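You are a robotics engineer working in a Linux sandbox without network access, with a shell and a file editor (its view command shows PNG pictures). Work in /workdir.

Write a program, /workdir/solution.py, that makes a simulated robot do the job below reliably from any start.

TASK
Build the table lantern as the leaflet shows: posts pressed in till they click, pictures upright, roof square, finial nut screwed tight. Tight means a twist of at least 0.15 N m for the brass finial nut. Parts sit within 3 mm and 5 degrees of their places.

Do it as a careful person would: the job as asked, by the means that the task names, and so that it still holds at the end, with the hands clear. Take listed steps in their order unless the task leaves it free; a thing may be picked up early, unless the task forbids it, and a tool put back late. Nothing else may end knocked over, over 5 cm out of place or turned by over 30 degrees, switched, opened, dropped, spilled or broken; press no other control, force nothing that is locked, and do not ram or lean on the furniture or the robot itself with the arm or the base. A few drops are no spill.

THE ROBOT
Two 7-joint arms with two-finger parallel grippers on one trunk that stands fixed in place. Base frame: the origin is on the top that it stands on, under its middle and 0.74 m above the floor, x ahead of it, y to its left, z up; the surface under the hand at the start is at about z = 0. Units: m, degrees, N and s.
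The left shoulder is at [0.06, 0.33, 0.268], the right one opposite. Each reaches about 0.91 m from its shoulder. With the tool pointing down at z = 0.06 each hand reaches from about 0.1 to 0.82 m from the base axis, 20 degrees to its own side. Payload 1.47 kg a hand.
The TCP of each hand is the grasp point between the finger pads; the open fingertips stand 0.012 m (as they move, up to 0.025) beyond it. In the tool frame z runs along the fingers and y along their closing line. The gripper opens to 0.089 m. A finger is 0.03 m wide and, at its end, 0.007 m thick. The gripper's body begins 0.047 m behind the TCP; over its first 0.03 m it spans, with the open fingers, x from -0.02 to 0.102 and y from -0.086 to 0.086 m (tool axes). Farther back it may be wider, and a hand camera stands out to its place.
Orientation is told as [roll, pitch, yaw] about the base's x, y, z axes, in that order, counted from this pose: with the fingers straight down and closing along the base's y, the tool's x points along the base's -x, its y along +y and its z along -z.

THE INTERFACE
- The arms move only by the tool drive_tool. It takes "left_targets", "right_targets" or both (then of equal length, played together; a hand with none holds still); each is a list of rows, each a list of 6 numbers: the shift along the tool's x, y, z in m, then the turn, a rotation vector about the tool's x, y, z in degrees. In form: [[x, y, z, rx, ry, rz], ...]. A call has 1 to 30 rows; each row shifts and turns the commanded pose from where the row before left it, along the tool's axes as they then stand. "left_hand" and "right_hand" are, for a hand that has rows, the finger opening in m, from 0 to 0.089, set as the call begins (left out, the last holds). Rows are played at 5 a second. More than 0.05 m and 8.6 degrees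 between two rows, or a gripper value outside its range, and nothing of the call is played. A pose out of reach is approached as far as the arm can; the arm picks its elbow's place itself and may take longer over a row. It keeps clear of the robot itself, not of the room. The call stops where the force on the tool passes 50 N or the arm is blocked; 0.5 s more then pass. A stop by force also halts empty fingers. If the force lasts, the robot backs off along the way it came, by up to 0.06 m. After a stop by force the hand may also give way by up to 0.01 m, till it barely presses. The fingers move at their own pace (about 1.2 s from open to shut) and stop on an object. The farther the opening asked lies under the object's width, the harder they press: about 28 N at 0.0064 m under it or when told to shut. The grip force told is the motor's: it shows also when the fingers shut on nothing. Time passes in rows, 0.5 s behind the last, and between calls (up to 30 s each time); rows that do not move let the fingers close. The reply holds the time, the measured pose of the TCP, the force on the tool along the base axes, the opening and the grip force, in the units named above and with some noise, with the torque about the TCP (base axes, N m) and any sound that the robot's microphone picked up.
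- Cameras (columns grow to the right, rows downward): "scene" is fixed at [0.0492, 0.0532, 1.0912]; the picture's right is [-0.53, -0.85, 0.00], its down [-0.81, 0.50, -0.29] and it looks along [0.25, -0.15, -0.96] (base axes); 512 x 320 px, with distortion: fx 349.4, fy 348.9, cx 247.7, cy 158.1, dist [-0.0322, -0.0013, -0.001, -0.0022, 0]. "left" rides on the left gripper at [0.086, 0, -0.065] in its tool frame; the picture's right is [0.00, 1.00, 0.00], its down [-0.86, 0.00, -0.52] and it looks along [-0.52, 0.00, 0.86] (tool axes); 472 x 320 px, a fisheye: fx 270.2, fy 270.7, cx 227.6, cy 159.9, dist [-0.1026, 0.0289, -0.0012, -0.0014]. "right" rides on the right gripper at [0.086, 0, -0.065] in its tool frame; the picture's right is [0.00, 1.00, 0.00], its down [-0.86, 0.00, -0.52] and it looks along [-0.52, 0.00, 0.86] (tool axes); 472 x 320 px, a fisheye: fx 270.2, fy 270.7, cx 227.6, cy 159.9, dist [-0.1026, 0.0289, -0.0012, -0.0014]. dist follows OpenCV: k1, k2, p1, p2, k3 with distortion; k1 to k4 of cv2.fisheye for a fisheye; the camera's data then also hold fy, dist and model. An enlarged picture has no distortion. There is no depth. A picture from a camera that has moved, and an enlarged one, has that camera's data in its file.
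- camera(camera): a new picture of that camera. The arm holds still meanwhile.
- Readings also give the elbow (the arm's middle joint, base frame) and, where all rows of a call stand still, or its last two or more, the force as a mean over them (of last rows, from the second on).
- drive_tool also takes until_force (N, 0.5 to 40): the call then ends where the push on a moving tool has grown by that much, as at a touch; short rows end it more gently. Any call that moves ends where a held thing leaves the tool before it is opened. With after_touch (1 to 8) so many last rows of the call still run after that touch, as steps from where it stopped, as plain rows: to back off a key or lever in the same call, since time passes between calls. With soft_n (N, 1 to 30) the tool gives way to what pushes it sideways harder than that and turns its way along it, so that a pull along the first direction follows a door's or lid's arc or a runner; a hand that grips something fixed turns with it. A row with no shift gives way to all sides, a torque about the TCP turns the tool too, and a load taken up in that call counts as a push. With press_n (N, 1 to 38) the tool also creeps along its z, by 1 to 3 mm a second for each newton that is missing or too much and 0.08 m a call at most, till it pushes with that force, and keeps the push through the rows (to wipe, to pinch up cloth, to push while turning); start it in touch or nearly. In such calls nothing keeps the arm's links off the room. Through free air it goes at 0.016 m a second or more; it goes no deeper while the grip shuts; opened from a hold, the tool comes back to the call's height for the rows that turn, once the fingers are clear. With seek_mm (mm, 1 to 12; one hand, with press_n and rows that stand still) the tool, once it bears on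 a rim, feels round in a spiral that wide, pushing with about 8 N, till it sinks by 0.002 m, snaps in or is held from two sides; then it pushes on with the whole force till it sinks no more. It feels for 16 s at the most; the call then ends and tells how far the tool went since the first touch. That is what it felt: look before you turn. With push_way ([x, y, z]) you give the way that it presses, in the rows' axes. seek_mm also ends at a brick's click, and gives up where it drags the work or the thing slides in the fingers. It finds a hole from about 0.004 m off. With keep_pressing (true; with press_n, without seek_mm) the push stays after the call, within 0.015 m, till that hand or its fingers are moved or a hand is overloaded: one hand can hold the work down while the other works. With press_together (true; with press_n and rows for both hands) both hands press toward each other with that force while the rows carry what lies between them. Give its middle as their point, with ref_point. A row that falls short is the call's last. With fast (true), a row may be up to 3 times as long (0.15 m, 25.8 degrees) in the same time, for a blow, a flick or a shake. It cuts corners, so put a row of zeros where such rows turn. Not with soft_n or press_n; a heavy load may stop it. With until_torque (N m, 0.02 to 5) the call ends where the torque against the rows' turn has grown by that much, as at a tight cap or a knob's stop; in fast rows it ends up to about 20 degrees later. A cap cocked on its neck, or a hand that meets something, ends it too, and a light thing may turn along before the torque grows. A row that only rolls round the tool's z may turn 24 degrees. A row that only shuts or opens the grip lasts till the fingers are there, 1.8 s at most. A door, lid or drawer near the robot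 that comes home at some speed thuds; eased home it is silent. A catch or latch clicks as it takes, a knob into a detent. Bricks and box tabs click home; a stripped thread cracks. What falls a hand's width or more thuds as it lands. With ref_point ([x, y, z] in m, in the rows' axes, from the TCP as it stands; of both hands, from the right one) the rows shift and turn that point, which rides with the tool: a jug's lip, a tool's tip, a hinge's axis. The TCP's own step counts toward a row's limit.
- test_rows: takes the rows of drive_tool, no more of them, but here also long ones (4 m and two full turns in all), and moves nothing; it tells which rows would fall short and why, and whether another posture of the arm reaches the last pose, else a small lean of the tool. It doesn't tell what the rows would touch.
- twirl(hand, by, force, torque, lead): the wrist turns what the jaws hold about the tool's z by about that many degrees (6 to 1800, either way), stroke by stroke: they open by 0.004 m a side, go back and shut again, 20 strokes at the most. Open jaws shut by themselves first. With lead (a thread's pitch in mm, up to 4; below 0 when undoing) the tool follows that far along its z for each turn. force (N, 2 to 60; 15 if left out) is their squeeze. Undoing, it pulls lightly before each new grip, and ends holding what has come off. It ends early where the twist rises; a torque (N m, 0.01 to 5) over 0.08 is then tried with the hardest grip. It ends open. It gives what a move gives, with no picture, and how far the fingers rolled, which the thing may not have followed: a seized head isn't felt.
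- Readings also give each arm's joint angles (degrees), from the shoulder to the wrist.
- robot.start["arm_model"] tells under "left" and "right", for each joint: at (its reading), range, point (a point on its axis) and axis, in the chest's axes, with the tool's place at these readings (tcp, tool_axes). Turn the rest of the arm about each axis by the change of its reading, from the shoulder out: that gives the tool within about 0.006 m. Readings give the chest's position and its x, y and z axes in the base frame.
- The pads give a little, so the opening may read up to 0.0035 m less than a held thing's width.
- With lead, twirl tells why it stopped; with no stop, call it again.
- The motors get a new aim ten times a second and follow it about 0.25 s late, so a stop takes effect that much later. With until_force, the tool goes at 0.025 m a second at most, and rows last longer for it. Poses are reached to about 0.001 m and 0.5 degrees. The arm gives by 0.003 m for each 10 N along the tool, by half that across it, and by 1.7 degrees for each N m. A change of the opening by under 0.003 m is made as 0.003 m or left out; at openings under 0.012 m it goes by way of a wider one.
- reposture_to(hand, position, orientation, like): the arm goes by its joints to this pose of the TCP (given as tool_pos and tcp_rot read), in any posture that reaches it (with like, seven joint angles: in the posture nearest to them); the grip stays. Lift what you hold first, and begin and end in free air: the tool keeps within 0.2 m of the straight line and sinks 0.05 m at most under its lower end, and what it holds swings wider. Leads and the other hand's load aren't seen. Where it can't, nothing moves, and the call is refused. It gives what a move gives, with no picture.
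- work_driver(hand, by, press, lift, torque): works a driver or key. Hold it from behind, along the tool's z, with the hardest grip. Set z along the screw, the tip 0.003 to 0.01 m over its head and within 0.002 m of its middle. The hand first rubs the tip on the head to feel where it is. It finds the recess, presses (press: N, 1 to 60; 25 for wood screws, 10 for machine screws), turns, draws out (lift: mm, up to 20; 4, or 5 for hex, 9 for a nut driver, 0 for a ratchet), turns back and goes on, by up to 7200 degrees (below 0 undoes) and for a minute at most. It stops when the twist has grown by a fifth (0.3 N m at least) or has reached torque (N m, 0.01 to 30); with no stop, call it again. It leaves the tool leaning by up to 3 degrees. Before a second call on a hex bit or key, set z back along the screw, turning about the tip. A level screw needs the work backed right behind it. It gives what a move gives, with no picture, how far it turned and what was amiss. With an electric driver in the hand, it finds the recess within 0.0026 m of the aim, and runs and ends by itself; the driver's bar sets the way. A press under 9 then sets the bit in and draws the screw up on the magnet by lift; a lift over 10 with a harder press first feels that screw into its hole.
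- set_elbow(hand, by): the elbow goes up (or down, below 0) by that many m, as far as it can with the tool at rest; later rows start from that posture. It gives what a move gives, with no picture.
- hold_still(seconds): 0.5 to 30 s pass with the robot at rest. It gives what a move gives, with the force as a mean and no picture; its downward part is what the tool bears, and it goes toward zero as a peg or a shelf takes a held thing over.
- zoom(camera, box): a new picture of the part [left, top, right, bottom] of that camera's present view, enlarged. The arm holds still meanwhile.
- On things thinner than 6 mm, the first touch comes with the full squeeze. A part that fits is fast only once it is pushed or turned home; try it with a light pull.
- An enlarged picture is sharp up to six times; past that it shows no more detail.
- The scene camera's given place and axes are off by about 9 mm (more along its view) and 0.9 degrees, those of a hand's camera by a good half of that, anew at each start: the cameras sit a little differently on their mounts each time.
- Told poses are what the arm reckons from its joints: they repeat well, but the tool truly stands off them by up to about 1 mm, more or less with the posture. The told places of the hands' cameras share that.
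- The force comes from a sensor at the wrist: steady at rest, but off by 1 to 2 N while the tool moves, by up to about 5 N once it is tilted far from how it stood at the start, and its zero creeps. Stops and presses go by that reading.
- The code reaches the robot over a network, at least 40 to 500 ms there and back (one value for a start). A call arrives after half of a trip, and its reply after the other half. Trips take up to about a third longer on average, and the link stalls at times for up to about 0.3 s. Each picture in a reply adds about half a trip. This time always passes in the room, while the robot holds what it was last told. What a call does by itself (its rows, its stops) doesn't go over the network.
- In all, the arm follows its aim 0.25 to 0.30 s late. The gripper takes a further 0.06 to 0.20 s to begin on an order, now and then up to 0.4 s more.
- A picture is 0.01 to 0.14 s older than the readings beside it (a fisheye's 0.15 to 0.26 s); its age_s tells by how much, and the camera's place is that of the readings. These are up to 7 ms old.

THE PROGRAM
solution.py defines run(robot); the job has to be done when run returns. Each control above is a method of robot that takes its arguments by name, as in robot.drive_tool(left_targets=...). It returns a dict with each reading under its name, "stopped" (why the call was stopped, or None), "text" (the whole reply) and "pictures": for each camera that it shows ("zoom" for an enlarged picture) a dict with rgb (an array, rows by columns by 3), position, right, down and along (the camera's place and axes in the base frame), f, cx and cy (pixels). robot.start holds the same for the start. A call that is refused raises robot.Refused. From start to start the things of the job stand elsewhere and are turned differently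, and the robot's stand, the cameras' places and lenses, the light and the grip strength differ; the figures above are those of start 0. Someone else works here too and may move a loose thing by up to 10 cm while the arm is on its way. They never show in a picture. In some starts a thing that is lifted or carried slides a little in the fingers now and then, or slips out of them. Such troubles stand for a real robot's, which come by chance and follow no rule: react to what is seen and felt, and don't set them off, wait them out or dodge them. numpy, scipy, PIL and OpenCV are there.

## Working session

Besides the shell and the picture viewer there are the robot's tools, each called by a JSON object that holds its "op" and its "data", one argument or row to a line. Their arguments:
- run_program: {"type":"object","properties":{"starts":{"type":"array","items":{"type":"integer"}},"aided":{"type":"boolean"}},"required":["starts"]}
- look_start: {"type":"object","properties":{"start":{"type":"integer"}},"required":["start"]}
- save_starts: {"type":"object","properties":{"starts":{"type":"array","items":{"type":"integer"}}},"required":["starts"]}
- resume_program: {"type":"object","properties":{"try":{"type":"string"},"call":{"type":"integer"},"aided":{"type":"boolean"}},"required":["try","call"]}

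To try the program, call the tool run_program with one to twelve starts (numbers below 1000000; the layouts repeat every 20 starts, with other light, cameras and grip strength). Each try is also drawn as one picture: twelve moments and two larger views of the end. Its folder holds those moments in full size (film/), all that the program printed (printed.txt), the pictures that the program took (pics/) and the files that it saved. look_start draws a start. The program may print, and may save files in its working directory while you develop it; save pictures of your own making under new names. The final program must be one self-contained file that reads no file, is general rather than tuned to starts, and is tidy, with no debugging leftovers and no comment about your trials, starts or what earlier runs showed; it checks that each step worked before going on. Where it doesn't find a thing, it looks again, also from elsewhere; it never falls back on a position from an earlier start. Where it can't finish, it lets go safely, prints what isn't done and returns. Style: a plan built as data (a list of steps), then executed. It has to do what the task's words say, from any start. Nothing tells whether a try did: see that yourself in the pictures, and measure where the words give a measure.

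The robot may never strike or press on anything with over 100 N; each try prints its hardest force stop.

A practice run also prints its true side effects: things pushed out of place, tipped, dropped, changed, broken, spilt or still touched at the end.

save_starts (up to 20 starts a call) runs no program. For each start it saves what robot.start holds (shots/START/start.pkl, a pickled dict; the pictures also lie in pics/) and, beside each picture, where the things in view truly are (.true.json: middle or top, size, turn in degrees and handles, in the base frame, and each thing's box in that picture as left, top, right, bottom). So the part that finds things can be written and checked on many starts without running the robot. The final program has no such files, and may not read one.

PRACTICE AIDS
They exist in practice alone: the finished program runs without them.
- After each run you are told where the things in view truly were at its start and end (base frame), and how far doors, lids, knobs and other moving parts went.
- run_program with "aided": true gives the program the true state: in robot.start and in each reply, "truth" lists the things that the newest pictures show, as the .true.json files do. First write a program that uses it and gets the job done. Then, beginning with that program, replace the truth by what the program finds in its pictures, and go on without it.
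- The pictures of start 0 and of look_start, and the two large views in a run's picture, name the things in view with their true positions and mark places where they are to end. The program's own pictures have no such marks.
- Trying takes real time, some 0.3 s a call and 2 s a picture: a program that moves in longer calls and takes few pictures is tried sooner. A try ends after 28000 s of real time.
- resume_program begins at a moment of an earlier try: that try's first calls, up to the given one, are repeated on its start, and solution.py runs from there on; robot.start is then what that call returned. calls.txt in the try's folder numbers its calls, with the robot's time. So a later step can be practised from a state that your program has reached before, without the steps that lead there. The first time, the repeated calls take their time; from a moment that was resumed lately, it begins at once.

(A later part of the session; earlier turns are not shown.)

```bash
cd /workdir; cat dev/m16.py; cat dev/src/z_dev.py; cat dev/build.py; python3 dev/build.py dev/m16.py
```

```text
# ---- dev: rearranges the table into a new layout, then runs the real program on it
import random as _random
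from scipy.spatial import cKDTree as _KD
_real_run = run
def _rim(shape, pose):
    p = carry(pose, shape.points)[:, :2]; h = p[ConvexHull(p).vertices]
    return np.vstack([np.linspace(a, b, int(np.hypot(*(a - b)) / .004) + 2) for a, b in zip(h, np.roll(h, 1, 0))])
def _gap(a, b):
    A, B = _rim(*a), _rim(*b)
    if cv2.pointPolygonTest(A.astype('float32'), tuple(map(float, B.mean(0))), False) > 0 or cv2.pointPolygonTest(B.astype('float32'), tuple(map(float, A.mean(0))), False) > 0: return 0
    return _KD(A).query(B)[0].min()
RANGE = dict(base=(.17, .47, -.26, .02), frame=(.06, .36, -.58, -.37), roof=(.37, .67, -.65, -.36), small=(.09, .54, -.24, .40),
             posts=(.30, .50, -.02, .22), panels=(.24, .45, -.41, -.17))
def shuffle(robot):
    job = Job(robot)
    for hand in job.hands[::-1]: job.park(hand)
    for k in range(3):
        try: job.survey(PLAN[0]); break
        except Trouble as t: print(' shuffle', t)
    rnd = _random.Random(int(np.sum(robot.start['pictures']['scene']['rgb'], dtype=np.int64)))
    def things(): return {'base': Item(BASE, job.base), **{n: l[0] for n, l in job.lots.items() if l}}
    def free(name, pose, margin):
        T = things(); return all(_gap(Item(T[name].shape, pose), o) >= margin for n, o in T.items() if n != name)
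    def sample(name, drag):
        x0, x1, y0, y1 = RANGE.get(name, RANGE['small']); now = things()[name].pose; good = []
        for _ in range(400):
            yaw = yaw_of(now)
            if name in ('posts', 'panels'):
                mean = -90 * DEG if name == 'posts' else -90 * DEG
                yaw += wrap(mean + rnd.gauss(0, 20 * DEG) - yaw, np.pi)
            elif not drag: yaw = rnd.uniform(0, 6.28)
            p = flat(rnd.uniform(x0, x1), rnd.uniform(y0, y1), 0, yaw)
            if min(np.hypot(*(p[:2, 3] - h.shoulder)) for h in job.hands) < .135 or np.hypot(*p[:2, 3]) < .10 + things()[name].shape.radius * .6: continue
            if min(np.hypot(*(p[:2, 3] - h.shoulder)) for h in job.hands) > .61: continue
            if name == 'roof' and p[1, 3] - .1 < job.right - .01: continue
            if not free(name, p, .022 if name in RANGE else .026): continue
            if drag and not all(free(name, q, .008) for q in Hand.straight(now, p, .02)): continue
            good.append(p)
            if len(good) >= (6 if drag else 1): break
        return max(good, key=lambda p: apart(p, now)) if good else None
    def lift(name):
        step = next(s for s in PLAN if s.kind.name == name); target = sample(name, False)
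        if target is None: return
        step = step._replace(seat=inverse(job.base) @ raised(target, .03), loose=-1)
        for attempt in range(4):
            try:
                job.tried = []
                if not job.surveyed: job.survey(step)
                hand = next((h for h in job.hands if h.load), None) or job.take(step)
                if lies(hand.origin): job.stand_up(hand, step.kind); continue
                hand.move(raised(hand.aim, 0.03), 0.008)
                obstacles = job.obstacles([target], .3)
                tools = [target @ flat(yaw=a) @ inverse(hand.load.pose) for a in np.arange(0, 6.28, 15 * DEG if step.kind.shape in ROUND else QUARTER)]
                tools.sort(key=lambda t: job.awkwardness(hand, t, hand.room(t, step.kind.gap, obstacles)))
                tool = next((t for t in tools[:8] if hand.room(t, step.kind.gap, obstacles) > .003 and hand.reaches(job.route(hand, raised(t, .04)), [t])), None)
                if tool is None: target = hand.origin; tool = target @ inverse(hand.load.pose)
                job.travel(hand, raised(tool, .04)); hand.sink(.06, 4)
                if not hand.holds(step.kind.width): raise Trouble('slipped')
                item = job.release(hand, step.kind); job.lots[name] = [Item(item.shape, flat(*item.pose[:2, 3], 0, yaw_of(item.pose)))]; return
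            except Trouble as t:
                print(' shuffle', name, t); job.recover(step, t)
    def drag_base():
        target = sample('base', True)
        if target is None: return
        way = Hand.straight(job.base, target, .01); obstacles = np.vstack([carry(p, s.skin) for s, p in job.loose()]); best = []
        for hand in job.hands:
            for yaw in np.arange(0, 6.28, 15 * DEG):
                tools = [flat(*q[:2, 3], .045, yaw) @ DOWN for q in [job.base] + way]
                room = min(hand.room(t, .016, obstacles) for t in tools[::3] + tools[-1:])
                if room > .008: best.append((max(job.awkwardness(hand, t, room) + .05 * hand.polar(t)[0] for t in (tools[0], tools[-1])), hand, tools))
        for c, hand, tools in sorted(best, key=lambda b: b[0])[:4]:
            job.make_way(hand); hand.grip(.016)
            if np.isfinite(c) and hand.reaches(job.route(hand, raised(tools[0], .03)), tools):
                job.travel(hand, raised(tools[0], .03))
                if hand.move(tools[0], .01, until_force=6):
                    hand.follow(tools[1:]); job.base = flat(*hand.pose[:2, 3], 0, yaw_of(job.base))
                    back = tools[0][:3, 3] - tools[-1][:3, 3]; hand.move(shifted(hand.aim, back / np.linalg.norm(back) * .003))
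                hand.move(raised(hand.aim, .06)); return
    def drag_holder(name):
        target = sample(name, True)
        if target is None: return
        step = next(s for s in PLAN if s.kind.name == name[:-1]); lot = job.lots[name]; now = lot[0].pose
        step = step._replace(seat=inverse(job.base) @ raised(target, .03), loose=-1); job.tried = []
        for g in sorted((g for it in lot[2:4] for g in job.grasps(step, it) if not g.penalty), key=lambda g: g.cost)[:5]:
            hand = g.hand; tools = [q @ inverse(now) @ g.tool for q in Hand.straight(now, target, .008)]
            job.make_way(hand); hand.raise_elbow(); hand.grip(step.kind.gap)
            if 25 * DEG < hand.polar(tools[-1])[3] < 335 * DEG and hand.reaches(job.route(hand, job.approach(step.kind, g.tool, .04)), [g.tool], tools):
                job.seize(hand, step.kind, g.item, g.tool); start = hand.aim
                hand.follow([q @ inverse(now) @ start for q in Hand.straight(now, target, .008)])
                move = hand.aim @ inverse(start); job.release(hand, step.kind)
                job.lots[name] = [Item(s, move @ p) for s, p in lot]; return
    order = ['socket', 'candle', 'nut', 'frame', 'roof']; rnd.shuffle(order); big = ['posts', 'base', 'panels']; rnd.shuffle(big)
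    for name in order[:2] + big + order[2:]:
        try: drag_base() if name == 'base' else drag_holder(name) if name in big else lift(name)
        except Trouble as t: print(' shuffle', name, t); job.surveyed = False
        if not job.surveyed:
            with contextlib.suppress(Trouble): job.survey(PLAN[0])
    for hand in job.hands: job.park(hand); hand.grip(OPEN)
    print('LAYOUT', *[f"{n[:4]} {i.pose[0,3]*100:.0f},{i.pose[1,3]*100:.0f}" for n, i in things().items()])
    return job
def run(robot):
    global SAVE_FITS
    old = shuffle(robot); now = robot.hold_still(seconds=0.5); init = Hand.__init__
    def again(self, robot, name): init(self, robot, name); self.read(now); self.aim = self.pose
    Hand.__init__ = again
    print('=== REAL at call', robot.n)
    _real_run(robot)


# ================================================================ DEV ONLY
import pickle as _pk, os as _os, time as _time
_fit, _n = fit, [0]
def overlay(view, item, others=(), col=(0, 255, 0), im=None):
    if im is None: im = cv2.resize((255 * (view.rgb / 255.) ** 0.7).astype('uint8'), None, fx=1.5, fy=1.5, interpolation=cv2.INTER_CUBIC)
    e = view.visible_edges(item, others)
    for u in view.project(carry(item.pose, e[:, :3])):
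        cv2.circle(im, tuple(int(round((c * 1.5 + .25) * 16)) for c in u), 18, col, -1, cv2.LINE_AA, 4)
    return im
def shape_name(s):
    if isinstance(s, Group): return '+'.join(dict.fromkeys(shape_name(i.shape)[:4] for i in s.items))
    return next((k for k, v in globals().items() if v is s), '?')
def show(p): return f"[{p[0,3]*1e3:.1f} {p[1,3]*1e3:.1f} {p[2,3]*1e3:.1f} | {np.round(turn_of(flat(yaw=-yaw_of(p))@p)[:2]/DEG,1)} yaw {yaw_of(p)/DEG:.1f}]"
SAVE_FITS = True
def fit(views, item, spans, others=(), frame=None):
    r = _fit(views, item, spans, others, frame); pivot = (0, 0, 0) if frame is None else (inverse(item.pose) @ frame)[:3, 3]
    if SAVE_FITS and getattr(views[0], 'tag', None) is not None:
        tag = views[0].tag; _n[0] += 1
        d = inverse(item.pose) @ r.pose; piv = np.array(pivot, float)
        print(f"    fit {tag} {shape_name(item.shape)} {show(r.pose)} d={np.round((carry(d,piv)-piv)*1e3,1)} {np.round(turn_of(d)/DEG,1)} score {r.score:.2f} n {r.count}")
        _os.makedirs('fits', exist_ok=True)
        name = f'fits/{tag}.jpg'
        if _os.path.exists(name): name = f'fits/{tag}_{_n[0]}.jpg'
        cv2.imwrite(name, overlay(views[0], Item(item.shape, r.pose), others)[..., ::-1])
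    return r
_look = Hand.look
def _look2(self, *a, **k):
    v = _look(self, *a, **k); v.tag = self.robot.n; return v
Hand.look = _look2
class Spy:
    def __init__(s, robot):
        s._r = robot; s.start = robot.start; s.Refused = robot.Refused; s.n = 0; s.truth = {}
        s.f = open('log.pkl', 'wb'); _pk.dump(('start', {}, robot.start), s.f)
    def __getattr__(s, name):
        def call(**k):
            try: r = getattr(s._r, name)(**k)
            except s.Refused as e:
                _pk.dump((name, k, ('refused', str(e))), s.f); s.f.flush(); print('   REFUSED', name, e); raise
            s.n += 1; _pk.dump((name, k, r), s.f); s.f.flush()
            if 'truth' in r: s.last_truth = r['truth']
            if name == 'test_rows' and 'every row' not in r['text']: print(f'  #{s.n} test:', r['text'][:260])
            if name not in ('zoom', 'camera', 'test_rows'):
                h = k.get('hand') or ('left' if 'left_targets' in k else 'right' if 'right_targets' in k else getattr(s, 'h', 'left')); s.h = h
                opts = ' '.join(f'{a}={round(b,4) if isinstance(b,float) else b}' for a, b in k.items() if not a.endswith('targets') and a != 'hand')
                extra = ' / '.join(l for l in r['text'].split('\n') if not l.startswith(('left_', 'right_', 'chest', 'clock', 'left joints', 'right joints', 'head pan')))
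                extra = extra.replace("the force on the tool changed by as much as was asked", "FORCE").replace("; the commanded pose now lies on the row's line, as far along as the tool got", "")
                print(f"  #{s.n} {r['clock']:.0f}s {name[:5]} {h[0]}{len(k.get(h+'_targets',[]))} {opts} p={np.round(np.array(r[h+'_tool_pos'])*1e3,1).tolist()} r={r[h+'_tcp_rot']} F={r[h+'_force']} T={r[h+'_torque']} o={r[h+'_opening']*1e3:.1f} g={r[h+'_gripper_force']} J={[round(j) for j in r[h+'_joint angles']]} {extra}".replace(', ', ','))
            return r
        return call
def _dump(items): return [(shape_name(s), p) for s, p in items]
def _undump(items): return [Item(globals()[s], p) for s, p in items]
def save_job(job, name, **more):
    _os.makedirs('states', exist_ok=True)
    _pk.dump(dict(n=job.robot.n, base=job.base, lots={k: _dump(v) for k, v in job.lots.items()}, missing=job.missing, surveys=job.surveys, surveyed=job.surveyed, built=_dump(job.built), more=more, stray=job.stray, walls=(job.far, job.right),
                  hands=[dict(mount=h.mount, cal=h.calibrated, aim=h.aim, trust=h.readings, camera=h.camera, origin=h.origin, load=h.load and _dump([h.load])) for h in job.hands]), open(f'states/{name}.pkl', 'wb'))
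    print(f'=== state {name} at call {job.robot.n}')
def load_job(robot, run_dir, name):
    st = _pk.load(open(f'/workdir/runs/{run_dir}/states/{name}.pkl', 'rb')); now = robot.start
    first = glob.glob(f'/workdir/runs/*_start{run_dir.split("start")[1]}/log.pkl')
    robot.start = next(r for r in (_pk.load(open(f, 'rb'))[2] for f in sorted(first)) if r['clock'] == 0)
    job = Job(robot); job.base, job.lots, job.built = st['base'], {k: _undump(v) for k, v in st['lots'].items()}, _undump(st['built']); robot.n = st['n']
    job.stray = st.get('stray'); job.far, job.right = st.get('walls', (.75, -.7))
    job.missing, job.surveys, job.surveyed = st['missing'], st['surveys'], st['surveyed']
    for h, d in zip(job.hands, st['hands']):
        h.read(now); h.mount, h.calibrated, h.aim, h.readings, h.camera, h.origin, h.load = d['mount'], d['cal'], d['aim'], d['trust'], d['camera'], d['origin'], d['load'] and _undump(d['load'])[0]
    return job
import glob
def _wrap(cls, name, before=None, after=None, static=False):
    old = getattr(cls, name)
    def new(*a, **k):
        if before: before(*a, **k)
        r = old(*a, **k)
        if after: after(r, *a, **k)
        return r
    setattr(cls, name, staticmethod(new) if static else new)
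_target = [None]
def _step(job, step):
    save_job(job, f's{[s.name for s in PLAN].index(step.name)}'); print('STEP', step.name)
_wrap(Job, 'carry_out', _step)
_wrap(Job, 'recover', lambda job, step, t: save_job(job, f'r{job.robot.n}'))
_wrap(Job, 'insert', lambda h, t, *a: _target.__setitem__(0, t), static=True)
_wrap(Hand, 'sink', None, lambda r, h, *a: h.load and _target[0] is not None and print('    touch', show(inverse(_target[0]) @ h.held().pose)))
_wrap(Job, 'calibrate', None, lambda r, job, h, w: print('CAL', h.name, np.round(h.mount[:3] * 1e3, 2), np.round(h.mount[3:] / DEG, 2), show(job.base)))
_wrap(Job, 'choose', None, lambda r, job, step: print('    chose', r.hand.name, show(r.tool @ DOWN), 'pen', r.penalty, 'polar', np.round(r.hand.polar(r.tool)[[0, 3]] / [1, DEG], 2), 'room', round(1e3 * r.hand.room(r.tool, step.kind.gap, job.obstacles([r.tool], .15, r.item)), 1), 'cost', round(r.cost * 1e3, 1)))
def _quiet(*a):
    global SAVE_FITS; SAVE_FITS = False
def _found(r, S, lot, taken):
    global SAVE_FITS; SAVE_FITS = True
    print('    find', shape_name(lot[-1].shape), len(lot), f'{min(r[0][1:] or r[0]):.2f}', np.round(r[0], 1), show(r[1][0].pose), f'moved {apart(r[1][0].pose, lot[0].pose)*1e3:.0f}')
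_wrap(Survey, 'find', _quiet, _found)
_wrap(Survey, 'strays', None, lambda r, *a: print('    strays', [show(p) for p in r[:3]]))
_locate = locate
def locate(views, kind, place, others):
    global SAVE_FITS; SAVE_FITS = False; t = _time.process_time(); r = _locate(views, kind, place, others); SAVE_FITS = True
    print(f'    locate {views[0].tag} {show(r.pose)} tilt {lean_of(r.pose)/DEG:.0f} score {r.score:.2f} n {r.count} cpu {_time.process_time()-t:.0f}')
    _os.makedirs('fits', exist_ok=True)
    for v in views: cv2.imwrite(f'fits/{v.tag}.jpg', overlay(v, Item(kind.shape, r.pose), others)[..., ::-1])
    return r
_old_load = [None]
_wrap(Job, 'check_load', lambda job, h, k: _old_load.__setitem__(0, h.load.pose), lambda r, job, h, k: print('    in hand moved', np.round((h.load.pose - _old_load[0])[:3, 3] * 1e3, 1), np.round(turn_of(h.load.pose @ inverse(_old_load[0])) / DEG, 1)))
_run = run
def run(robot):
    t = _time.process_time()
    import contextlib
    with open('dev.txt', 'w', buffering=1) as f, contextlib.redirect_stdout(f):
        try: _run(Spy(robot))
        finally:
            print('cpu', round(_time.process_time() - t))
    for l in open('dev.txt'):
        if not l.startswith((' ', 'CAL', 'STEP', '===')): print(l[:200].rstrip())

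import sys,glob
parts=sorted(glob.glob('/workdir/dev/src/[a-y]_*.py'))
src=''.join(open(p).read() for p in parts)
extra=[a for a in sys.argv[1:] if a.endswith('.py')]
for e in extra: src+='\n'+open(e).read()
if 'final' not in sys.argv: src+=open('/workdir/dev/src/z_dev.py').read()
compile(src,'solution.py','exec')
open('/workdir/solution.py','w').write(src)
print('built',len(src.split('\n')),'lines')
built 1775 lines
```

{"op": "run_program", "data": {
  "starts": [304,305,306,307,308,309,310,311],
  "aided": true
}}

```text
start 304: the program ran to its end; ended at 1067 s after 458 calls; force stops 1, the hardest at 50 N; side effects: none; picture: runs/040_start304/film.png
truly, at the start (base frame, m): lantern base middle [0.221, -0.143, 0.015], turned 86.0 degrees; painted panel middle [0.279, -0.298, 0.076], turned -89.0 degrees; painted panel middle [0.323, -0.297, 0.076], turned -89.0 degrees; painted panel middle [0.371, -0.296, 0.076], turned -89.0 degrees; painted panel middle [0.419, -0.295, 0.076], turned -89.0 degrees; brass candle socket middle [0.407, 0.002, 0.017], turned 75.0 degrees; battery candle middle [0.176, 0.155, 0.04], turned 156.0 degrees; lantern top frame middle [0.329, -0.454, 0.036], turned -64.0 degrees; lantern roof middle [0.586, -0.539, 0.022], turned 150.0 degrees; lantern post middle [0.338, 0.224, 0.092], turned -71.0 degrees; lantern post middle [0.354, 0.177, 0.092], turned -71.0 degrees; lantern post middle [0.371, 0.13, 0.092], turned -71.0 degrees; lantern post middle [0.387, 0.082, 0.092], turned -71.0 degrees; brass finial nut middle [0.478, -0.045, 0.015], turned -167.0 degrees; panel holder middle [0.349, -0.296, 0.015], turned -89.0 degrees; post holder middle [0.363, 0.153, 0.011], turned -71.0 degrees
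truly, at the end (base frame, m): lantern base middle [0.23, -0.139, 0.015], turned 86.0 degrees; painted panel middle [0.181, -0.136, 0.1], turned -94.0 degrees; painted panel middle [0.28, -0.142, 0.1], turned -94.0 degrees; painted panel middle [0.233, -0.089, 0.1], turned -4.0 degrees; painted panel middle [0.227, -0.188, 0.1], turned -4.0 degrees; brass candle socket middle [0.23, -0.139, 0.031], turned -34.0 degrees; battery candle middle [0.23, -0.139, 0.059], turned 164.0 degrees; lantern top frame middle [0.23, -0.139, 0.206], turned -93.0 degrees; lantern roof middle [0.23, -0.138, 0.208], turned 177.0 degrees; lantern post middle [0.183, -0.086, 0.1], turned -94.0 degrees; lantern post middle [0.283, -0.092, 0.1], turned -94.0 degrees; lantern post middle [0.277, -0.192, 0.1], turned -94.0 degrees; lantern post middle [0.177, -0.185, 0.1], turned -94.0 degrees; brass finial nut middle [0.23, -0.139, 0.245], turned -158.0 degrees; panel holder middle [0.255, -0.386, 0.015], turned -92.0 degrees
LAYOUT base 23,-14 leaf 65,-21 pane 25,-39 post 39,2 fram 8,-54 roof 61,-60 cand 28,24 sock 16,6 nut 37,-23
The lantern is built.
cpu 127

start 305: the program ran to its end; ended at 1202 s after 513 calls; force stops 0; side effects: none; picture: runs/040_start305/film.png
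truly, at the start (base frame, m): lantern base middle [0.257, -0.114, 0.015], turned -179.0 degrees; painted panel middle [0.359, -0.289, 0.076], turned -83.0 degrees; painted panel middle [0.403, -0.284, 0.076], turned -83.0 degrees; painted panel middle [0.45, -0.278, 0.076], turned -83.0 degrees; painted panel middle [0.498, -0.271, 0.076], turned -83.0 degrees; brass candle socket middle [0.459, -0.013, 0.017], turned 112.0 degrees; battery candle middle [0.351, 0.303, 0.04], turned 64.0 degrees; lantern top frame middle [0.178, -0.466, 0.036], turned 4.0 degrees; lantern roof middle [0.437, -0.54, 0.022], turned 134.0 degrees; lantern post middle [0.281, 0.155, 0.092], turned -56.0 degrees; lantern post middle [0.309, 0.114, 0.092], turned -56.0 degrees; lantern post middle [0.337, 0.072, 0.092], turned -56.0 degrees; lantern post middle [0.365, 0.031, 0.092], turned -56.0 degrees; brass finial nut middle [0.452, 0.214, 0.015], turned -115.0 degrees; panel holder middle [0.429, -0.28, 0.015], turned -83.0 degrees; post holder middle [0.323, 0.093, 0.011], turned -56.0 degrees
truly, at the end (base frame, m): lantern base middle [0.257, -0.114, 0.015], turned -180.0 degrees; painted panel middle [0.208, -0.115, 0.1], turned -89.0 degrees; painted panel middle [0.259, -0.164, 0.1], turned 1.0 degrees; painted panel middle [0.307, -0.114, 0.1], turned -89.0 degrees; painted panel middle [0.256, -0.064, 0.1], turned 1.0 degrees; brass candle socket middle [0.258, -0.114, 0.031], turned 58.0 degrees; battery candle middle [0.257, -0.115, 0.059], turned -40.0 degrees; lantern top frame middle [0.257, -0.114, 0.206], turned -179.0 degrees; lantern roof middle [0.257, -0.115, 0.208], turned -179.0 degrees; lantern post middle [0.208, -0.165, 0.1], turned -179.0 degrees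; lantern post middle [0.207, -0.065, 0.1], turned -89.0 degrees; lantern post middle [0.307, -0.064, 0.1], turned -180.0 degrees; lantern post middle [0.308, -0.164, 0.1], turned -89.0 degrees; brass finial nut middle [0.257, -0.114, 0.245], turned 178.0 degrees; panel holder middle [0.377, -0.381, 0.015], turned -56.0 degrees
LAYOUT base 26,-11 leaf 65,-13 pane 38,-38 post 44,16 fram 15,-48 roof 47,-59 cand 45,-16 sock 16,16 nut 50,31
The lantern is built.
cpu 200

start 306: the program ran to its end; ended at 1380 s after 556 calls; force stops 0; side effects: none; picture: runs/040_start306/film.png
truly, at the start (base frame, m): lantern base middle [0.271, -0.053, 0.015], turned 136.0 degrees; painted panel middle [0.188, -0.253, 0.076], turned -82.0 degrees; painted panel middle [0.232, -0.247, 0.076], turned -82.0 degrees; painted panel middle [0.279, -0.24, 0.076], turned -82.0 degrees; painted panel middle [0.327, -0.233, 0.076], turned -82.0 degrees; brass candle socket middle [0.513, 0.253, 0.017], turned -6.0 degrees; battery candle middle [0.296, 0.092, 0.04], turned 105.0 degrees; lantern top frame middle [0.326, -0.456, 0.036], turned 74.0 degrees; lantern roof middle [0.546, -0.442, 0.022], turned -108.0 degrees; lantern post middle [0.43, 0.245, 0.092], turned -90.0 degrees; lantern post middle [0.43, 0.195, 0.092], turned -90.0 degrees; lantern post middle [0.43, 0.145, 0.092], turned -90.0 degrees; lantern post middle [0.43, 0.095, 0.092], turned -90.0 degrees; brass finial nut middle [0.292, 0.209, 0.015], turned -143.0 degrees; leaflet middle [0.623, -0.06, 0.133], turned -93.0 degrees; post holder middle [0.43, 0.17, 0.011], turned -90.0 degrees
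truly, at the end (base frame, m): lantern base middle [0.271, -0.052, 0.015], turned 136.0 degrees; painted panel middle [0.236, -0.017, 0.1], turned -134.0 degrees; painted panel middle [0.236, -0.087, 0.1], turned -44.0 degrees; painted panel middle [0.307, -0.087, 0.1], turned -134.0 degrees; painted panel middle [0.306, -0.016, 0.1], turned -44.0 degrees; brass candle socket middle [0.271, -0.053, 0.031], turned -64.0 degrees; battery candle middle [0.272, -0.053, 0.059], turned 87.0 degrees; lantern top frame middle [0.271, -0.052, 0.206], turned 137.0 degrees; lantern roof middle [0.27, -0.052, 0.208], turned -134.0 degrees; lantern post middle [0.27, 0.018, 0.1], turned -134.0 degrees; lantern post middle [0.342, -0.051, 0.1], turned -44.0 degrees; lantern post middle [0.2, -0.053, 0.1], turned -134.0 degrees; lantern post middle [0.272, -0.123, 0.1], turned -134.0 degrees; brass finial nut middle [0.271, -0.052, 0.245], turned 123.0 degrees
LAYOUT base 27,-5 leaf 63,-6 pane 39,-22 post 43,5 fram 22,-41 roof 61,-52 cand 33,25 nut 35,18
The lantern is built.
cpu 237

start 307: the program ran to its end; ended at 1275 s after 486 calls; force stops 0; side effects: none; picture: runs/040_start307/film.png
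truly, at the start (base frame, m): lantern base middle [0.19, -0.06, 0.015], turned 54.0 degrees; painted panel middle [0.204, -0.312, 0.076], turned -91.0 degrees; painted panel middle [0.248, -0.313, 0.076], turned -91.0 degrees; painted panel middle [0.296, -0.314, 0.076], turned -91.0 degrees; painted panel middle [0.344, -0.315, 0.076], turned -91.0 degrees; brass candle socket middle [0.135, 0.238, 0.017], turned 9.0 degrees; battery candle middle [0.257, 0.179, 0.04], turned 30.0 degrees; lantern top frame middle [0.207, -0.513, 0.036], turned 28.0 degrees; lantern roof middle [0.42, -0.506, 0.022], turned 34.0 degrees; lantern post middle [0.36, 0.24, 0.092], turned -101.0 degrees; lantern post middle [0.351, 0.191, 0.092], turned -101.0 degrees; lantern post middle [0.341, 0.142, 0.092], turned -101.0 degrees; lantern post middle [0.332, 0.093, 0.092], turned -101.0 degrees; brass finial nut middle [0.425, -0.006, 0.015], turned -96.0 degrees; post holder middle [0.346, 0.167, 0.011], turned -101.0 degrees; leaflet middle [0.653, -0.089, 0.133], turned -89.0 degrees
truly, at the end (base frame, m): lantern base middle [0.295, -0.072, 0.015], turned 51.0 degrees; painted panel middle [0.327, -0.033, 0.1], turned -39.0 degrees; painted panel middle [0.257, -0.041, 0.1], turned -129.0 degrees; painted panel middle [0.264, -0.11, 0.1], turned -39.0 degrees; painted panel middle [0.335, -0.104, 0.1], turned -129.0 degrees; brass candle socket middle [0.296, -0.072, 0.031], turned 108.0 degrees; battery candle middle [0.296, -0.072, 0.059], turned 47.0 degrees; lantern top frame middle [0.295, -0.073, 0.206], turned 51.0 degrees; lantern roof middle [0.296, -0.073, 0.208], turned 141.0 degrees; lantern post middle [0.225, -0.08, 0.1], turned -129.0 degrees; lantern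 post middle [0.288, -0.002, 0.1], turned -129.0 degrees; lantern post middle [0.303, -0.143, 0.1], turned -129.0 degrees; lantern post middle [0.366, -0.065, 0.1], turned -129.0 degrees; brass finial nut middle [0.295, -0.073, 0.245], turned -117.0 degrees
LAYOUT base 30,-7 leaf 66,-9 pane 42,-26 post 49,18 fram 9,-50 roof 59,-46 cand 47,-10 sock 20,-18 nut 23,19
The lantern is built.
cpu 154

start 308: the program ran to its end; ended at 1217 s after 507 calls; force stops 0; side effects: none; picture: runs/040_start308/film.png
truly, at the start (base frame, m): lantern base middle [0.324, -0.195, 0.015], turned -75.0 degrees; painted panel middle [0.251, -0.398, 0.076], turned -88.0 degrees; painted panel middle [0.295, -0.396, 0.076], turned -88.0 degrees; painted panel middle [0.343, -0.395, 0.076], turned -88.0 degrees; painted panel middle [0.391, -0.393, 0.076], turned -88.0 degrees; brass candle socket middle [0.117, -0.054, 0.017], turned -178.0 degrees; battery candle middle [0.2, 0.004, 0.04], turned -14.0 degrees; lantern top frame middle [0.073, -0.477, 0.036], turned -179.0 degrees; lantern roof middle [0.445, -0.587, 0.022], turned -135.0 degrees; lantern post middle [0.387, 0.128, 0.092], turned -110.0 degrees; lantern post middle [0.37, 0.081, 0.092], turned -110.0 degrees; lantern post middle [0.352, 0.034, 0.092], turned -110.0 degrees; lantern post middle [0.335, -0.013, 0.092], turned -110.0 degrees; brass finial nut middle [0.142, -0.111, 0.015], turned 130.0 degrees; post holder middle [0.361, 0.057, 0.011], turned -110.0 degrees; leaflet middle [0.557, -0.191, 0.133], turned -90.0 degrees
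truly, at the end (base frame, m): lantern base middle [0.272, -0.219, 0.015], turned -76.0 degrees; painted panel middle [0.223, -0.232, 0.1], turned -76.0 degrees; painted panel middle [0.285, -0.268, 0.1], turned -166.0 degrees; painted panel middle [0.321, -0.207, 0.1], turned -76.0 degrees; painted panel middle [0.26, -0.171, 0.1], turned -166.0 degrees; brass candle socket middle [0.273, -0.219, 0.031], turned 100.0 degrees; battery candle middle [0.272, -0.22, 0.059], turned -43.0 degrees; lantern top frame middle [0.272, -0.219, 0.206], turned -75.0 degrees; lantern roof middle [0.273, -0.22, 0.208], turned 13.0 degrees; lantern post middle [0.211, -0.183, 0.1], turned -75.0 degrees; lantern post middle [0.308, -0.159, 0.1], turned -165.0 degrees; lantern post middle [0.333, -0.256, 0.1], turned -166.0 degrees; lantern post middle [0.236, -0.28, 0.1], turned -76.0 degrees; brass finial nut middle [0.272, -0.219, 0.245], turned 60.0 degrees; red tape gun middle [0.184, 0.784, 0.029], turned 10.0 degrees; panel holder middle [0.3, -0.386, 0.015], turned -100.0 degrees
LAYOUT base 32,-20 leaf 56,-19 pane 30,-38 post 48,21 fram 7,-48 roof 55,-58 cand 25,-2 sock 24,13 nut 23,-10
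post 4: the left hand did not get where it was sent
post 4: the left hand did not get where it was sent
post 4: the left hand did not get where it was sent
The lantern is built.
cpu 126

start 309: the program ran to its end; ended at 1018 s after 462 calls; force stops 0; side effects: none; picture: runs/040_start309/film.png
truly, at the start (base frame, m): lantern base middle [0.256, -0.13, 0.015], turned -101.0 degrees; painted panel middle [0.288, -0.31, 0.076], turned -92.0 degrees; painted panel middle [0.332, -0.311, 0.076], turned -92.0 degrees; painted panel middle [0.38, -0.312, 0.076], turned -92.0 degrees; painted panel middle [0.428, -0.313, 0.076], turned -92.0 degrees; brass candle socket middle [0.395, 0.247, 0.017], turned 85.0 degrees; battery candle middle [0.412, -0.123, 0.04], turned 119.0 degrees; lantern top frame middle [0.229, -0.49, 0.036], turned 94.0 degrees; lantern roof middle [0.56, -0.549, 0.022], turned 162.0 degrees; lantern post middle [0.428, 0.159, 0.092], turned -86.0 degrees; lantern post middle [0.432, 0.109, 0.092], turned -86.0 degrees; lantern post middle [0.435, 0.059, 0.092], turned -86.0 degrees; lantern post middle [0.438, 0.009, 0.092], turned -86.0 degrees; brass finial nut middle [0.244, 0.052, 0.015], turned 124.0 degrees; post holder middle [0.433, 0.084, 0.011], turned -86.0 degrees; panel holder middle [0.358, -0.311, 0.015], turned -92.0 degrees
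truly, at the end (base frame, m): lantern base middle [0.242, -0.242, 0.015], turned -108.0 degrees; painted panel middle [0.195, -0.227, 0.1], turned -107.0 degrees; painted panel middle [0.29, -0.257, 0.1], turned -108.0 degrees; painted panel middle [0.258, -0.194, 0.1], turned -18.0 degrees; painted panel middle [0.227, -0.29, 0.1], turned 162.0 degrees; brass candle socket middle [0.242, -0.242, 0.031], turned 10.0 degrees; battery candle middle [0.241, -0.241, 0.059], turned 115.0 degrees; lantern top frame middle [0.242, -0.242, 0.206], turned -107.0 degrees; lantern roof middle [0.242, -0.242, 0.208], turned -107.0 degrees; lantern post middle [0.305, -0.21, 0.1], turned -107.0 degrees; lantern post middle [0.275, -0.305, 0.1], turned -107.0 degrees; lantern post middle [0.179, -0.275, 0.1], turned 162.0 degrees; lantern post middle [0.209, -0.179, 0.1], turned -108.0 degrees; brass finial nut middle [0.242, -0.242, 0.245], turned -17.0 degrees
LAYOUT base 25,-25 leaf 66,-10 pane 45,-36 post 33,12 fram 7,-53 roof 47,-58 cand 49,5 sock 39,25 nut 24,5
The lantern is built.
cpu 125

start 310: the program ran to its end; ended at 1621 s after 593 calls; force stops 0; side effects: none; picture: runs/040_start310/film.png
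truly, at the start (base frame, m): lantern base middle [0.301, -0.116, 0.015], turned -89.0 degrees; painted panel middle [0.208, -0.272, 0.076], turned -91.0 degrees; painted panel middle [0.252, -0.273, 0.076], turned -91.0 degrees; painted panel middle [0.3, -0.274, 0.076], turned -91.0 degrees; painted panel middle [0.348, -0.274, 0.076], turned -91.0 degrees; brass candle socket middle [0.467, -0.221, 0.017], turned -175.0 degrees; battery candle middle [0.452, -0.122, 0.04], turned 9.0 degrees; lantern top frame middle [0.157, -0.522, 0.036], turned 76.0 degrees; lantern roof middle [0.455, -0.562, 0.022], turned 116.0 degrees; lantern post middle [0.43, 0.095, 0.092], turned -90.0 degrees; lantern post middle [0.43, 0.045, 0.092], turned -90.0 degrees; lantern post middle [0.43, -0.005, 0.092], turned -90.0 degrees; lantern post middle [0.43, -0.055, 0.092], turned -90.0 degrees; brass finial nut middle [0.288, 0.022, 0.015], turned 47.0 degrees; post holder middle [0.43, 0.02, 0.011], turned -90.0 degrees; leaflet middle [0.654, -0.2, 0.133], turned -90.0 degrees
truly, at the end (base frame, m): lantern base middle [0.265, -0.14, 0.015], turned -92.0 degrees; painted panel middle [0.215, -0.137, 0.1], turned -92.0 degrees; painted panel middle [0.315, -0.142, 0.1], turned -92.0 degrees; painted panel middle [0.267, -0.089, 0.1], turned -2.0 degrees; painted panel middle [0.262, -0.189, 0.1], turned -2.0 degrees; lantern top frame middle [0.265, -0.14, 0.206], turned 88.0 degrees; lantern roof middle [0.265, -0.14, 0.208], turned 88.0 degrees; lantern post middle [0.317, -0.092, 0.1], turned -92.0 degrees; lantern post middle [0.313, -0.192, 0.1], turned -93.0 degrees; lantern post middle [0.213, -0.187, 0.1], turned 178.0 degrees; lantern post middle [0.217,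 -0.087, 0.1], turned -93.0 degrees; brass finial nut middle [0.265, -0.14, 0.245], turned 20.0 degrees; red tape gun middle [0.284, 0.784, 0.029], turned 10.0 degrees
LAYOUT base 26,-14 leaf 66,-20 pane 41,-33 post 33,17 fram 21,-56 roof 54,-53 cand 10,10 sock 41,6 nut 45,20
post 3: the post is not where it was
roof: the right hand lost its load
The lantern is built.
cpu 346

start 311: the program ran to its end; ended at 1389 s after 546 calls; force stops 0; side effects: none; picture: runs/040_start311/film.png
truly, at the start (base frame, m): lantern base middle [0.386, -0.054, 0.015], turned -122.0 degrees; painted panel middle [0.298, -0.233, 0.076], turned -118.0 degrees; painted panel middle [0.337, -0.254, 0.076], turned -118.0 degrees; painted panel middle [0.379, -0.277, 0.076], turned -118.0 degrees; painted panel middle [0.421, -0.3, 0.076], turned -118.0 degrees; brass candle socket middle [0.289, 0.191, 0.017], turned -25.0 degrees; battery candle middle [0.238, 0.104, 0.04], turned -165.0 degrees; lantern top frame middle [0.16, -0.469, 0.036], turned 92.0 degrees; lantern roof middle [0.653, -0.41, 0.022], turned -107.0 degrees; lantern post middle [0.4, 0.263, 0.092], turned -83.0 degrees; lantern post middle [0.406, 0.214, 0.092], turned -83.0 degrees; lantern post middle [0.412, 0.164, 0.092], turned -83.0 degrees; lantern post middle [0.418, 0.115, 0.092], turned -83.0 degrees; brass finial nut middle [0.167, 0.151, 0.015], turned 1.0 degrees; post holder middle [0.409, 0.189, 0.011], turned -83.0 degrees; panel holder middle [0.36, -0.266, 0.015], turned -118.0 degrees
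truly, at the end (base frame, m): lantern base middle [0.215, -0.046, 0.015], turned -126.0 degrees; painted panel middle [0.29, -0.363, 0.075], turned -92.0 degrees; painted panel middle [0.331, -0.367, 0.075], turned -92.0 degrees; painted panel middle [0.174, -0.017, 0.1], turned -126.0 degrees; painted panel middle [0.186, -0.086, 0.1], turned -35.0 degrees; brass candle socket middle [0.216, -0.045, 0.031], turned -78.0 degrees; battery candle middle [0.216, -0.046, 0.059], turned -170.0 degrees; lantern top frame middle [0.143, -0.539, 0.036], turned 76.0 degrees; lantern roof middle [0.552, -0.507, 0.022], turned -172.0 degrees; lantern post middle [0.284, -0.034, 0.1], turned -36.0 degrees; lantern post middle [0.226, -0.115, 0.1], turned -126.0 degrees; lantern post middle [0.145, -0.057, 0.1], turned -35.0 degrees; lantern post middle [0.203, 0.024, 0.1], turned -35.0 degrees; brass finial nut middle [0.361, 0.349, 0.015], turned 75.0 degrees; panel holder middle [0.359, -0.367, 0.015], turned -92.0 degrees
LAYOUT base 19,-3 leaf 65,-6 pane 36,-37 post 47,7 fram 14,-54 roof 55,-51 cand 12,-17 sock 27,23 nut 36,35
socket: the socket is not where it was
panel 3: no panel is within reach
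panel 3: no panel is within reach
panel 3: no panel is within reach
panel 3: no panel is within reach
panel 3: no panel is within reach
panel 3: no panel is within reach
panel 3: no panel is within reach
Stopped, as no panel is within reach. Not done: panel 3, panel 4, top frame, roof, finial nut.
cpu 283
```

```bash
cd /workdir; awk '/=== REAL/{f=1} f' runs/040_start311/dev.txt | awk '/STEP panel 2/{f=1} f' | cut -c1-330 | head -70
```

```text
STEP panel 2
  #360 891s set_e r0 by=0.3 p=[174.7,-17.1,249.0] r=[0.0,0.1,-125.7] F=[-0.1,0.2,0.7] T=[-0.03,0.0,0.01] o=24.0 g=0.0 J=[53,-29,15,140,8,68,9] right hand out of reach,approached as far as the arm can: row 1
    chose right [423.1 -368.5 132.8 | [ 3.4 -0. ] yaw -91.6] pen 0 polar [ 0.37 85.55] room 39.0 cost 22.0
  #362 896s drive r15 right_hand=0.024 p=[373.5,-366.9,216.9] r=[3.2,0.1,-91.6] F=[-0.3,0.3,0.5] T=[-0.05,-0.02,0.0] o=24.0 g=0.0 J=[32,-40,-34,148,-23,65,-75] 
  #364 898s drive r5  p=[419.5,-368.3,220.1] r=[3.4,-0.1,-91.5] F=[-0.2,0.0,0.4] T=[-0.01,-0.01,0.01] o=24.0 g=0.0 J=[37,-30,-38,141,-21,61,-77] 
    fit 363 PANEL [431.6 -368.6 6.1 | [3.7 0. ] yaw -92.1] d=[-0.2  0.4 -0. ] [ 0.3 -0.  -0.5] score 0.99 n 158
  #366 903s drive r3 until_force=6 p=[420.8,-367.9,179.6] r=[3.4,-0.1,-92.1] F=[-0.1,0.2,0.5] T=[-0.03,0.01,0.01] o=24.0 g=0.0 J=[37,-26,-41,145,-21,54,-77] 
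  #367 906s drive r3 until_force=6 p=[423.9,-367.9,132.5] r=[3.4,-0.1,-92.1] F=[-0.1,0.2,0.7] T=[-0.02,0.01,0.0] o=24.0 g=0.1 J=[39,-19,-45,149,-20,43,-79] 
  #368 908s drive r2 right_hand=0.0 p=[424.0,-367.9,132.5] r=[3.4,-0.1,-92.1] F=[0.0,0.2,0.9] T=[0.0,0.01,-0.03] o=3.6 g=23.4 J=[39,-19,-45,149,-20,43,-79] 
  #369 909s drive r4  p=[424.3,-368.5,162.7] r=[3.4,-0.1,-92.1] F=[0.0,0.2,0.1] T=[-0.03,0.02,0.0] o=3.6 g=23.4 J=[37,-23,-42,146,-20,50,-78] 
  #371 915s drive r22  p=[185.2,-86.2,352.2] r=[0.1,0.0,-35.4] F=[0.0,0.3,0.3] T=[-0.02,0.03,0.01] o=3.6 g=23.0 J=[66,-40,-2,131,-1,89,-80] 
    fit 372 PANE [185.3 -86.3 225.7 | [ 0.1 -0.1] yaw -35.4] d=[-0.6 -0.3 16.3] [-0.  -0.1  0. ] score 0.93 n 100
    in hand moved [ 0.3 -0.1 -0.1] [ 0.  0. -0.]
    fit 373 BASE+SOCK+CAND+POST+PANE [214.6 -45.5 -0.0 | [0. 0.] yaw 54.6] d=[-0.5  0.6 -0. ] [0.  0.  0.1] score 0.83 n 290
  #374 919s drive r4  p=[185.1,-86.4,314.6] r=[0.1,0.0,-35.4] F=[0.0,0.2,0.3] T=[-0.04,0.01,0.0] o=3.6 g=23.2 J=[66,-41,-2,138,-1,83,-80] 
  #375 926s drive r30 until_force=4 p=[185.3,-86.4,168.4] r=[0.1,0.0,-35.4] F=[-0.2,0.4,0.4] T=[-0.06,0.0,0.0] o=3.6 g=23.0 J=[65,-37,-2,159,-2,57,-81] 
  #376 928s drive r6 until_force=4 p=[185.3,-85.9,156.7] r=[0.1,0.0,-35.4] F=[-0.4,0.2,1.4] T=[-0.08,0.0,0.0] o=3.6 g=23.3 J=[65,-35,-2,160,-2,55,-80] stopped in row 4 (right hand): FORCE
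    touch [-0.4 0.1 0.2 | [0.1 0. ] yaw -0.0]
  #377 929s drive r10 until_force=9 p=[185.5,-85.6,156.7] r=[0.1,0.0,-35.4] F=[-0.2,0.2,1.3] T=[-0.08,0.01,0.01] o=3.6 g=23.4 J=[65,-35,-2,160,-2,55,-80] stopped in row 3 (right hand): FORCE
    touch [-0.4 0.5 0.2 | [0.1 0. ] yaw -0.0]
  #378 931s drive r2 right_hand=0.024 p=[185.4,-85.7,156.7] r=[0.1,0.0,-35.4] F=[0.1,0.2,0.9] T=[-0.03,0.02,0.0] o=24.0 g=0.1 J=[65,-35,-2,160,-2,55,-80] 
  #379 933s drive r6  p=[184.9,-86.2,248.8] r=[0.1,0.0,-35.4] F=[0.0,0.2,0.6] T=[-0.02,0.01,0.01] o=24.0 g=0.0 J=[65,-41,-2,148,-1,73,-81] 
    fit 380 PANEL [185.4 -85.8 30.0 | [0. 0.] yaw -35.3] d=[-0.5  0.1 -0. ] [0. 0. 0.] score 1.00 n 53
=== state s8 at call 380
STEP panel 3
panel 3: no panel is within reach
=== state r380 at call 380
  #381 939s drive r18  p=[272.4,-583.1,380.7] r=[0.2,0.1,-148.1] F=[0.0,0.2,0.6] T=[-0.03,0.02,0.01] o=24.0 g=0.0 J=[10,-40,-38,117,-24,96,-56] 
  #382 940s set_e r0 by=0.3 p=[273.3,-582.0,380.6] r=[0.2,0.1,-147.9] F=[0.1,0.2,0.9] T=[-0.01,0.01,0.0] o=24.0 g=0.0 J=[-16,-31,-24,118,-12,91,-68] right hand out of reach,approached as far as the arm can: row 1
  #384 946s drive r20 right_hand=0.089 p=[359.1,-230.6,409.9] r=[-0.1,19.7,-24.8] F=[0.2,-0.1,1.1] T=[0.01,-0.01,0.0] o=88.8 g=0.1 J=[28,-17,-15,102,8,109,-140] 
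  #387 951s drive r17 right_hand=0.089 p=[245.7,-490.7,409.9] r=[0.1,20.2,-124.4] F=[0.4,-0.1,0.4] T=[-0.01,0.08,0.01] o=88.8 g=0.1 J=[-13,-46,-26,122,2,100,-87] 
  #390 956s drive r12 right_hand=0.089 p=[305.0,-270.0,409.2] r=[-0.1,20.1,169.4] F=[0.0,0.5,0.4] T=[-0.09,0.03,-0.02] o=88.8 g=0.0 J=[-33,-67,22,134,23,90,-6] 
  #393 960s drive r12 right_hand=0.089 p=[404.3,-532.1,409.5] r=[0.2,20.1,-176.7] F=[0.0,0.2,0.3] T=[-0.04,0.03,0.0] o=88.8 g=0.0 J=[-41,-27,2,118,15,74,-44] 
  #395 963s drive r5  p=[272.3,-582.4,380.4] r=[0.0,0.0,163.6] F=[0.0,0.3,0.7] T=[-0.05,0.02,0.01] o=88.8 g=0.0 J=[-49,-28,0,118,0,90,-33] 
  #397 971s drive l30 left_hand=0.089 p=[419.5,62.4,403.4] r=[0.0,16.9,30.8] F=[-0.2,-0.3,0.9] T=[0.07,-0.06,-0.03] o=88.8 g=0.1 J=[34,3,-6,85,15,101,-119] 
  #398 973s drive l8 left_hand=0.089 p=[353.6,-34.3,407.6] r=[-0.1,20.0,-5.8] F=[-0.4,-0.5,1.4] T=[0.06,-0.11,-0.04] o=88.8 g=0.1 J=[41,15,4,67,12,113,-138] 
  #401 978s drive l13 left_hand=0.089 p=[266.1,234.1,408.8] r=[0.2,20.3,62.7] F=[-0.5,-0.3,0.5] T=[0.07,-0.07,0.0] o=88.8 g=0.1 J=[22,-43,-10,124,13,103,-100] 
  #404 983s drive l16 left_hand=0.089 p=[287.4,-63.2,408.5] r=[-0.2,20.0,158.4] F=[-0.1,0.0,-0.5] T=[-0.01,-0.04,-0.02] o=88.8 g=0.1 J=[-12,-37,55,108,24,76,18] 
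  #407 987s drive l11 left_hand=0.089 p=[332.2,176.9,408.3] r=[0.0,19.8,145.2] F=[0.2,0.0,-0.7] T=[-0.03,0.0,-0.02] o=88.8 g=0.0 J=[-1,-49,15,131,20,79,-24] 
    find BASE+SOCK+CAND+POST+PANE 1 1.60 [1.6] [214.4 -46.4 -0.0 | [0. 0.] yaw 54.3] moved 1
    find LEAFLET 1 1.71 [1.7] [650.9 -77.8 0.0 | [0. 0.] yaw 1.7] moved 8
    find PANEL 3 1.65 [0.6 1.7 1.7] [358.1 -367.0 0.0 | [0. 0.] yaw -92.4] moved 0
    find POST_HOLDER 1 0.98 [1.] [476.7 86.0 0.0 | [0. 0.] yaw -97.4] moved 1
    find FRAME 1 1.70 [1.7] [142.4 -539.6 0.0 | [0. 0.] yaw 76.2] moved 0
    find ROOF 1 1.71 [1.7] [551.9 -506.4 0.0 | [0. 0.] yaw 98.1] moved 0
    find NUT 1 1.67 [1.7] [361.3 349.2 0.0 | [0. 0.] yaw 0.0] moved 0
panel 3: no panel is within reach
=== state r408 at call 408
  #409 1016s drive l13  p=[271.5,583.1,379.4] r=[0.0,-0.1,-135.7] F=[-0.4,-0.2,0.3] T=[0.02,-0.06,-0.02] o=88.8 g=0.1 J=[-38,-28,-9,118,-4,90,-1] 
  #411 1022s drive r26 right_hand=0.089 p=[423.4,-213.7,410.2] r=[0.1,20.0,-26.3] F=[0.1,-0.2,0.8] T=[0.04,0.0,-0.01] o=88.8 g=0.1 J=[-3,-3,12,90,13,110,-142] 
  #414 1028s drive r15 right_hand=0.089 p=[317.0,-475.6,409.7] r=[0.0,20.2,-114.7] F=[0.6,-0.2,0.4] T=[0.0,0.1,0.03] o=88.8 g=0.2 J=[-32,-30,-9,116,15,99,-104] 
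  #417 1032s drive r13 right_hand=0.089 p=[369.1,-252.4,410.0] r=[0.1,19.9,171.2] F=[0.0,0.3,0.6] T=[-0.07,0.04,0.0] o=88.8 g=0.2 J=[-47,-61,32,127,33,88,-12] 
  #420 1037s drive r12 right_hand=0.089 p=[469.0,-517.7,409.6] r=[0.0,20.2,-171.5] F=[0.1,0.3,0.2] T=[-0.07,0.02,0.0] o=88.8 g=0.0 J=[-60,-19,23,110,23,74,-49] 
  #422 1040s drive r7  p=[271.8,-582.3,379.8] r=[-0.1,-0.1,163.1] F=[0.0,0.3,0.5] T=[-0.02,0.02,0.01] o=88.8 g=0.1 J=[-70,-29,14,118,7,90,-40] 
  #424 1048s drive l30 left_hand=0.089 p=[418.6,-8.4,409.5] r=[0.0,19.8,2.2] F=[-0.5,-0.7,1.7] T=[0.1,-0.13,-0.05] o=88.8 g=0.0 J=[24,23,19,57,7,115,-133] 
  #425 1049s drive l3 left_hand=0.089 p=[418.5,-8.2,409.0] r=[0.0,20.0,2.3] F=[-0.2,-0.6,1.6] T=[0.09,-0.09,-0.05] o=88.8 g=0.1 J=[24,23,19,57,7,115,-133] 
  #428 1054s drive l13 left_hand=0.089 p=[321.1,257.0,408.7] r=[0.1,20.2,74.0] F=[-0.4,-0.7,0.4] T=[0.11,-0.05,-0.01] o=88.8 g=0.0 J=[-4,-35,1,119,20,102,-106] 
  #431 1059s drive l16 left_hand=0.089 p=[350.0,-50.8,408.8] r=[-0.1,20.0,165.8] F=[0.0,-0.2,-0.7] T=[0.01,-0.03,-0.01] o=88.8 g=0.0 J=[-33,-44,61,103,33,80,12] 
  #434 1063s drive l10 left_hand=0.089 p=[393.4,191.6,408.6] r=[-0.1,20.1,152.0] F=[-0.1,-0.4,-0.8] T=[0.04,-0.05,0.01] o=88.8 g=0.0 J=[-23,-44,26,125,28,78,-30] 
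    find BASE+SOCK+CAND+POST+PANE 1 1.65 [1.7] [214.4 -45.8 0.0 | [0. 0.] yaw 54.4] moved 1
    find LEAFLET 1 1.72 [1.7] [649.9 -83.8 0.0 | [0. 0.] yaw 1.7] moved 6
    find PANEL 3 1.60 [0.7 1.6 1.7] [358.1 -367.0 0.0 | [0. 0.] yaw -92.4] moved 0
    find POST_HOLDER 1 0.94 [0.9] [476.6 86.2 0.0 | [0. 0.] yaw -97.4] moved 1
    find FRAME 1 1.72 [1.7] [142.2 -539.6 0.0 | [0. 0.] yaw -103.7] moved 0
    find ROOF 1 1.70 [1.7] [551.9 -506.7 0.0 | [0. 0.] yaw 98.1] moved 0
    find NUT 1 1.65 [1.7] [361.4 349.6 0.0 | [0. 0.] yaw 0.0] moved 0
panel 3: no panel is within reach
=== state r435 at call 435
  #436 1088s drive l13  p=[271.9,582.7,379.6] r=[0.0,0.0,-135.4] F=[-0.3,-0.7,0.3] T=[0.1,-0.04,-0.01] o=88.8 g=0.0 J=[-60,-28,7,118,3,90,-9] 
  #438 1096s drive r28 right_hand=0.089 p=[382.6,-154.2,410.0] r=[-0.1,20.0,-15.5] F=[0.3,0.0,1.2] T=[0.01,0.0,0.01] o=88.8 g=0.1 J=[-17,-7,33,92,15,110,-145] 
```

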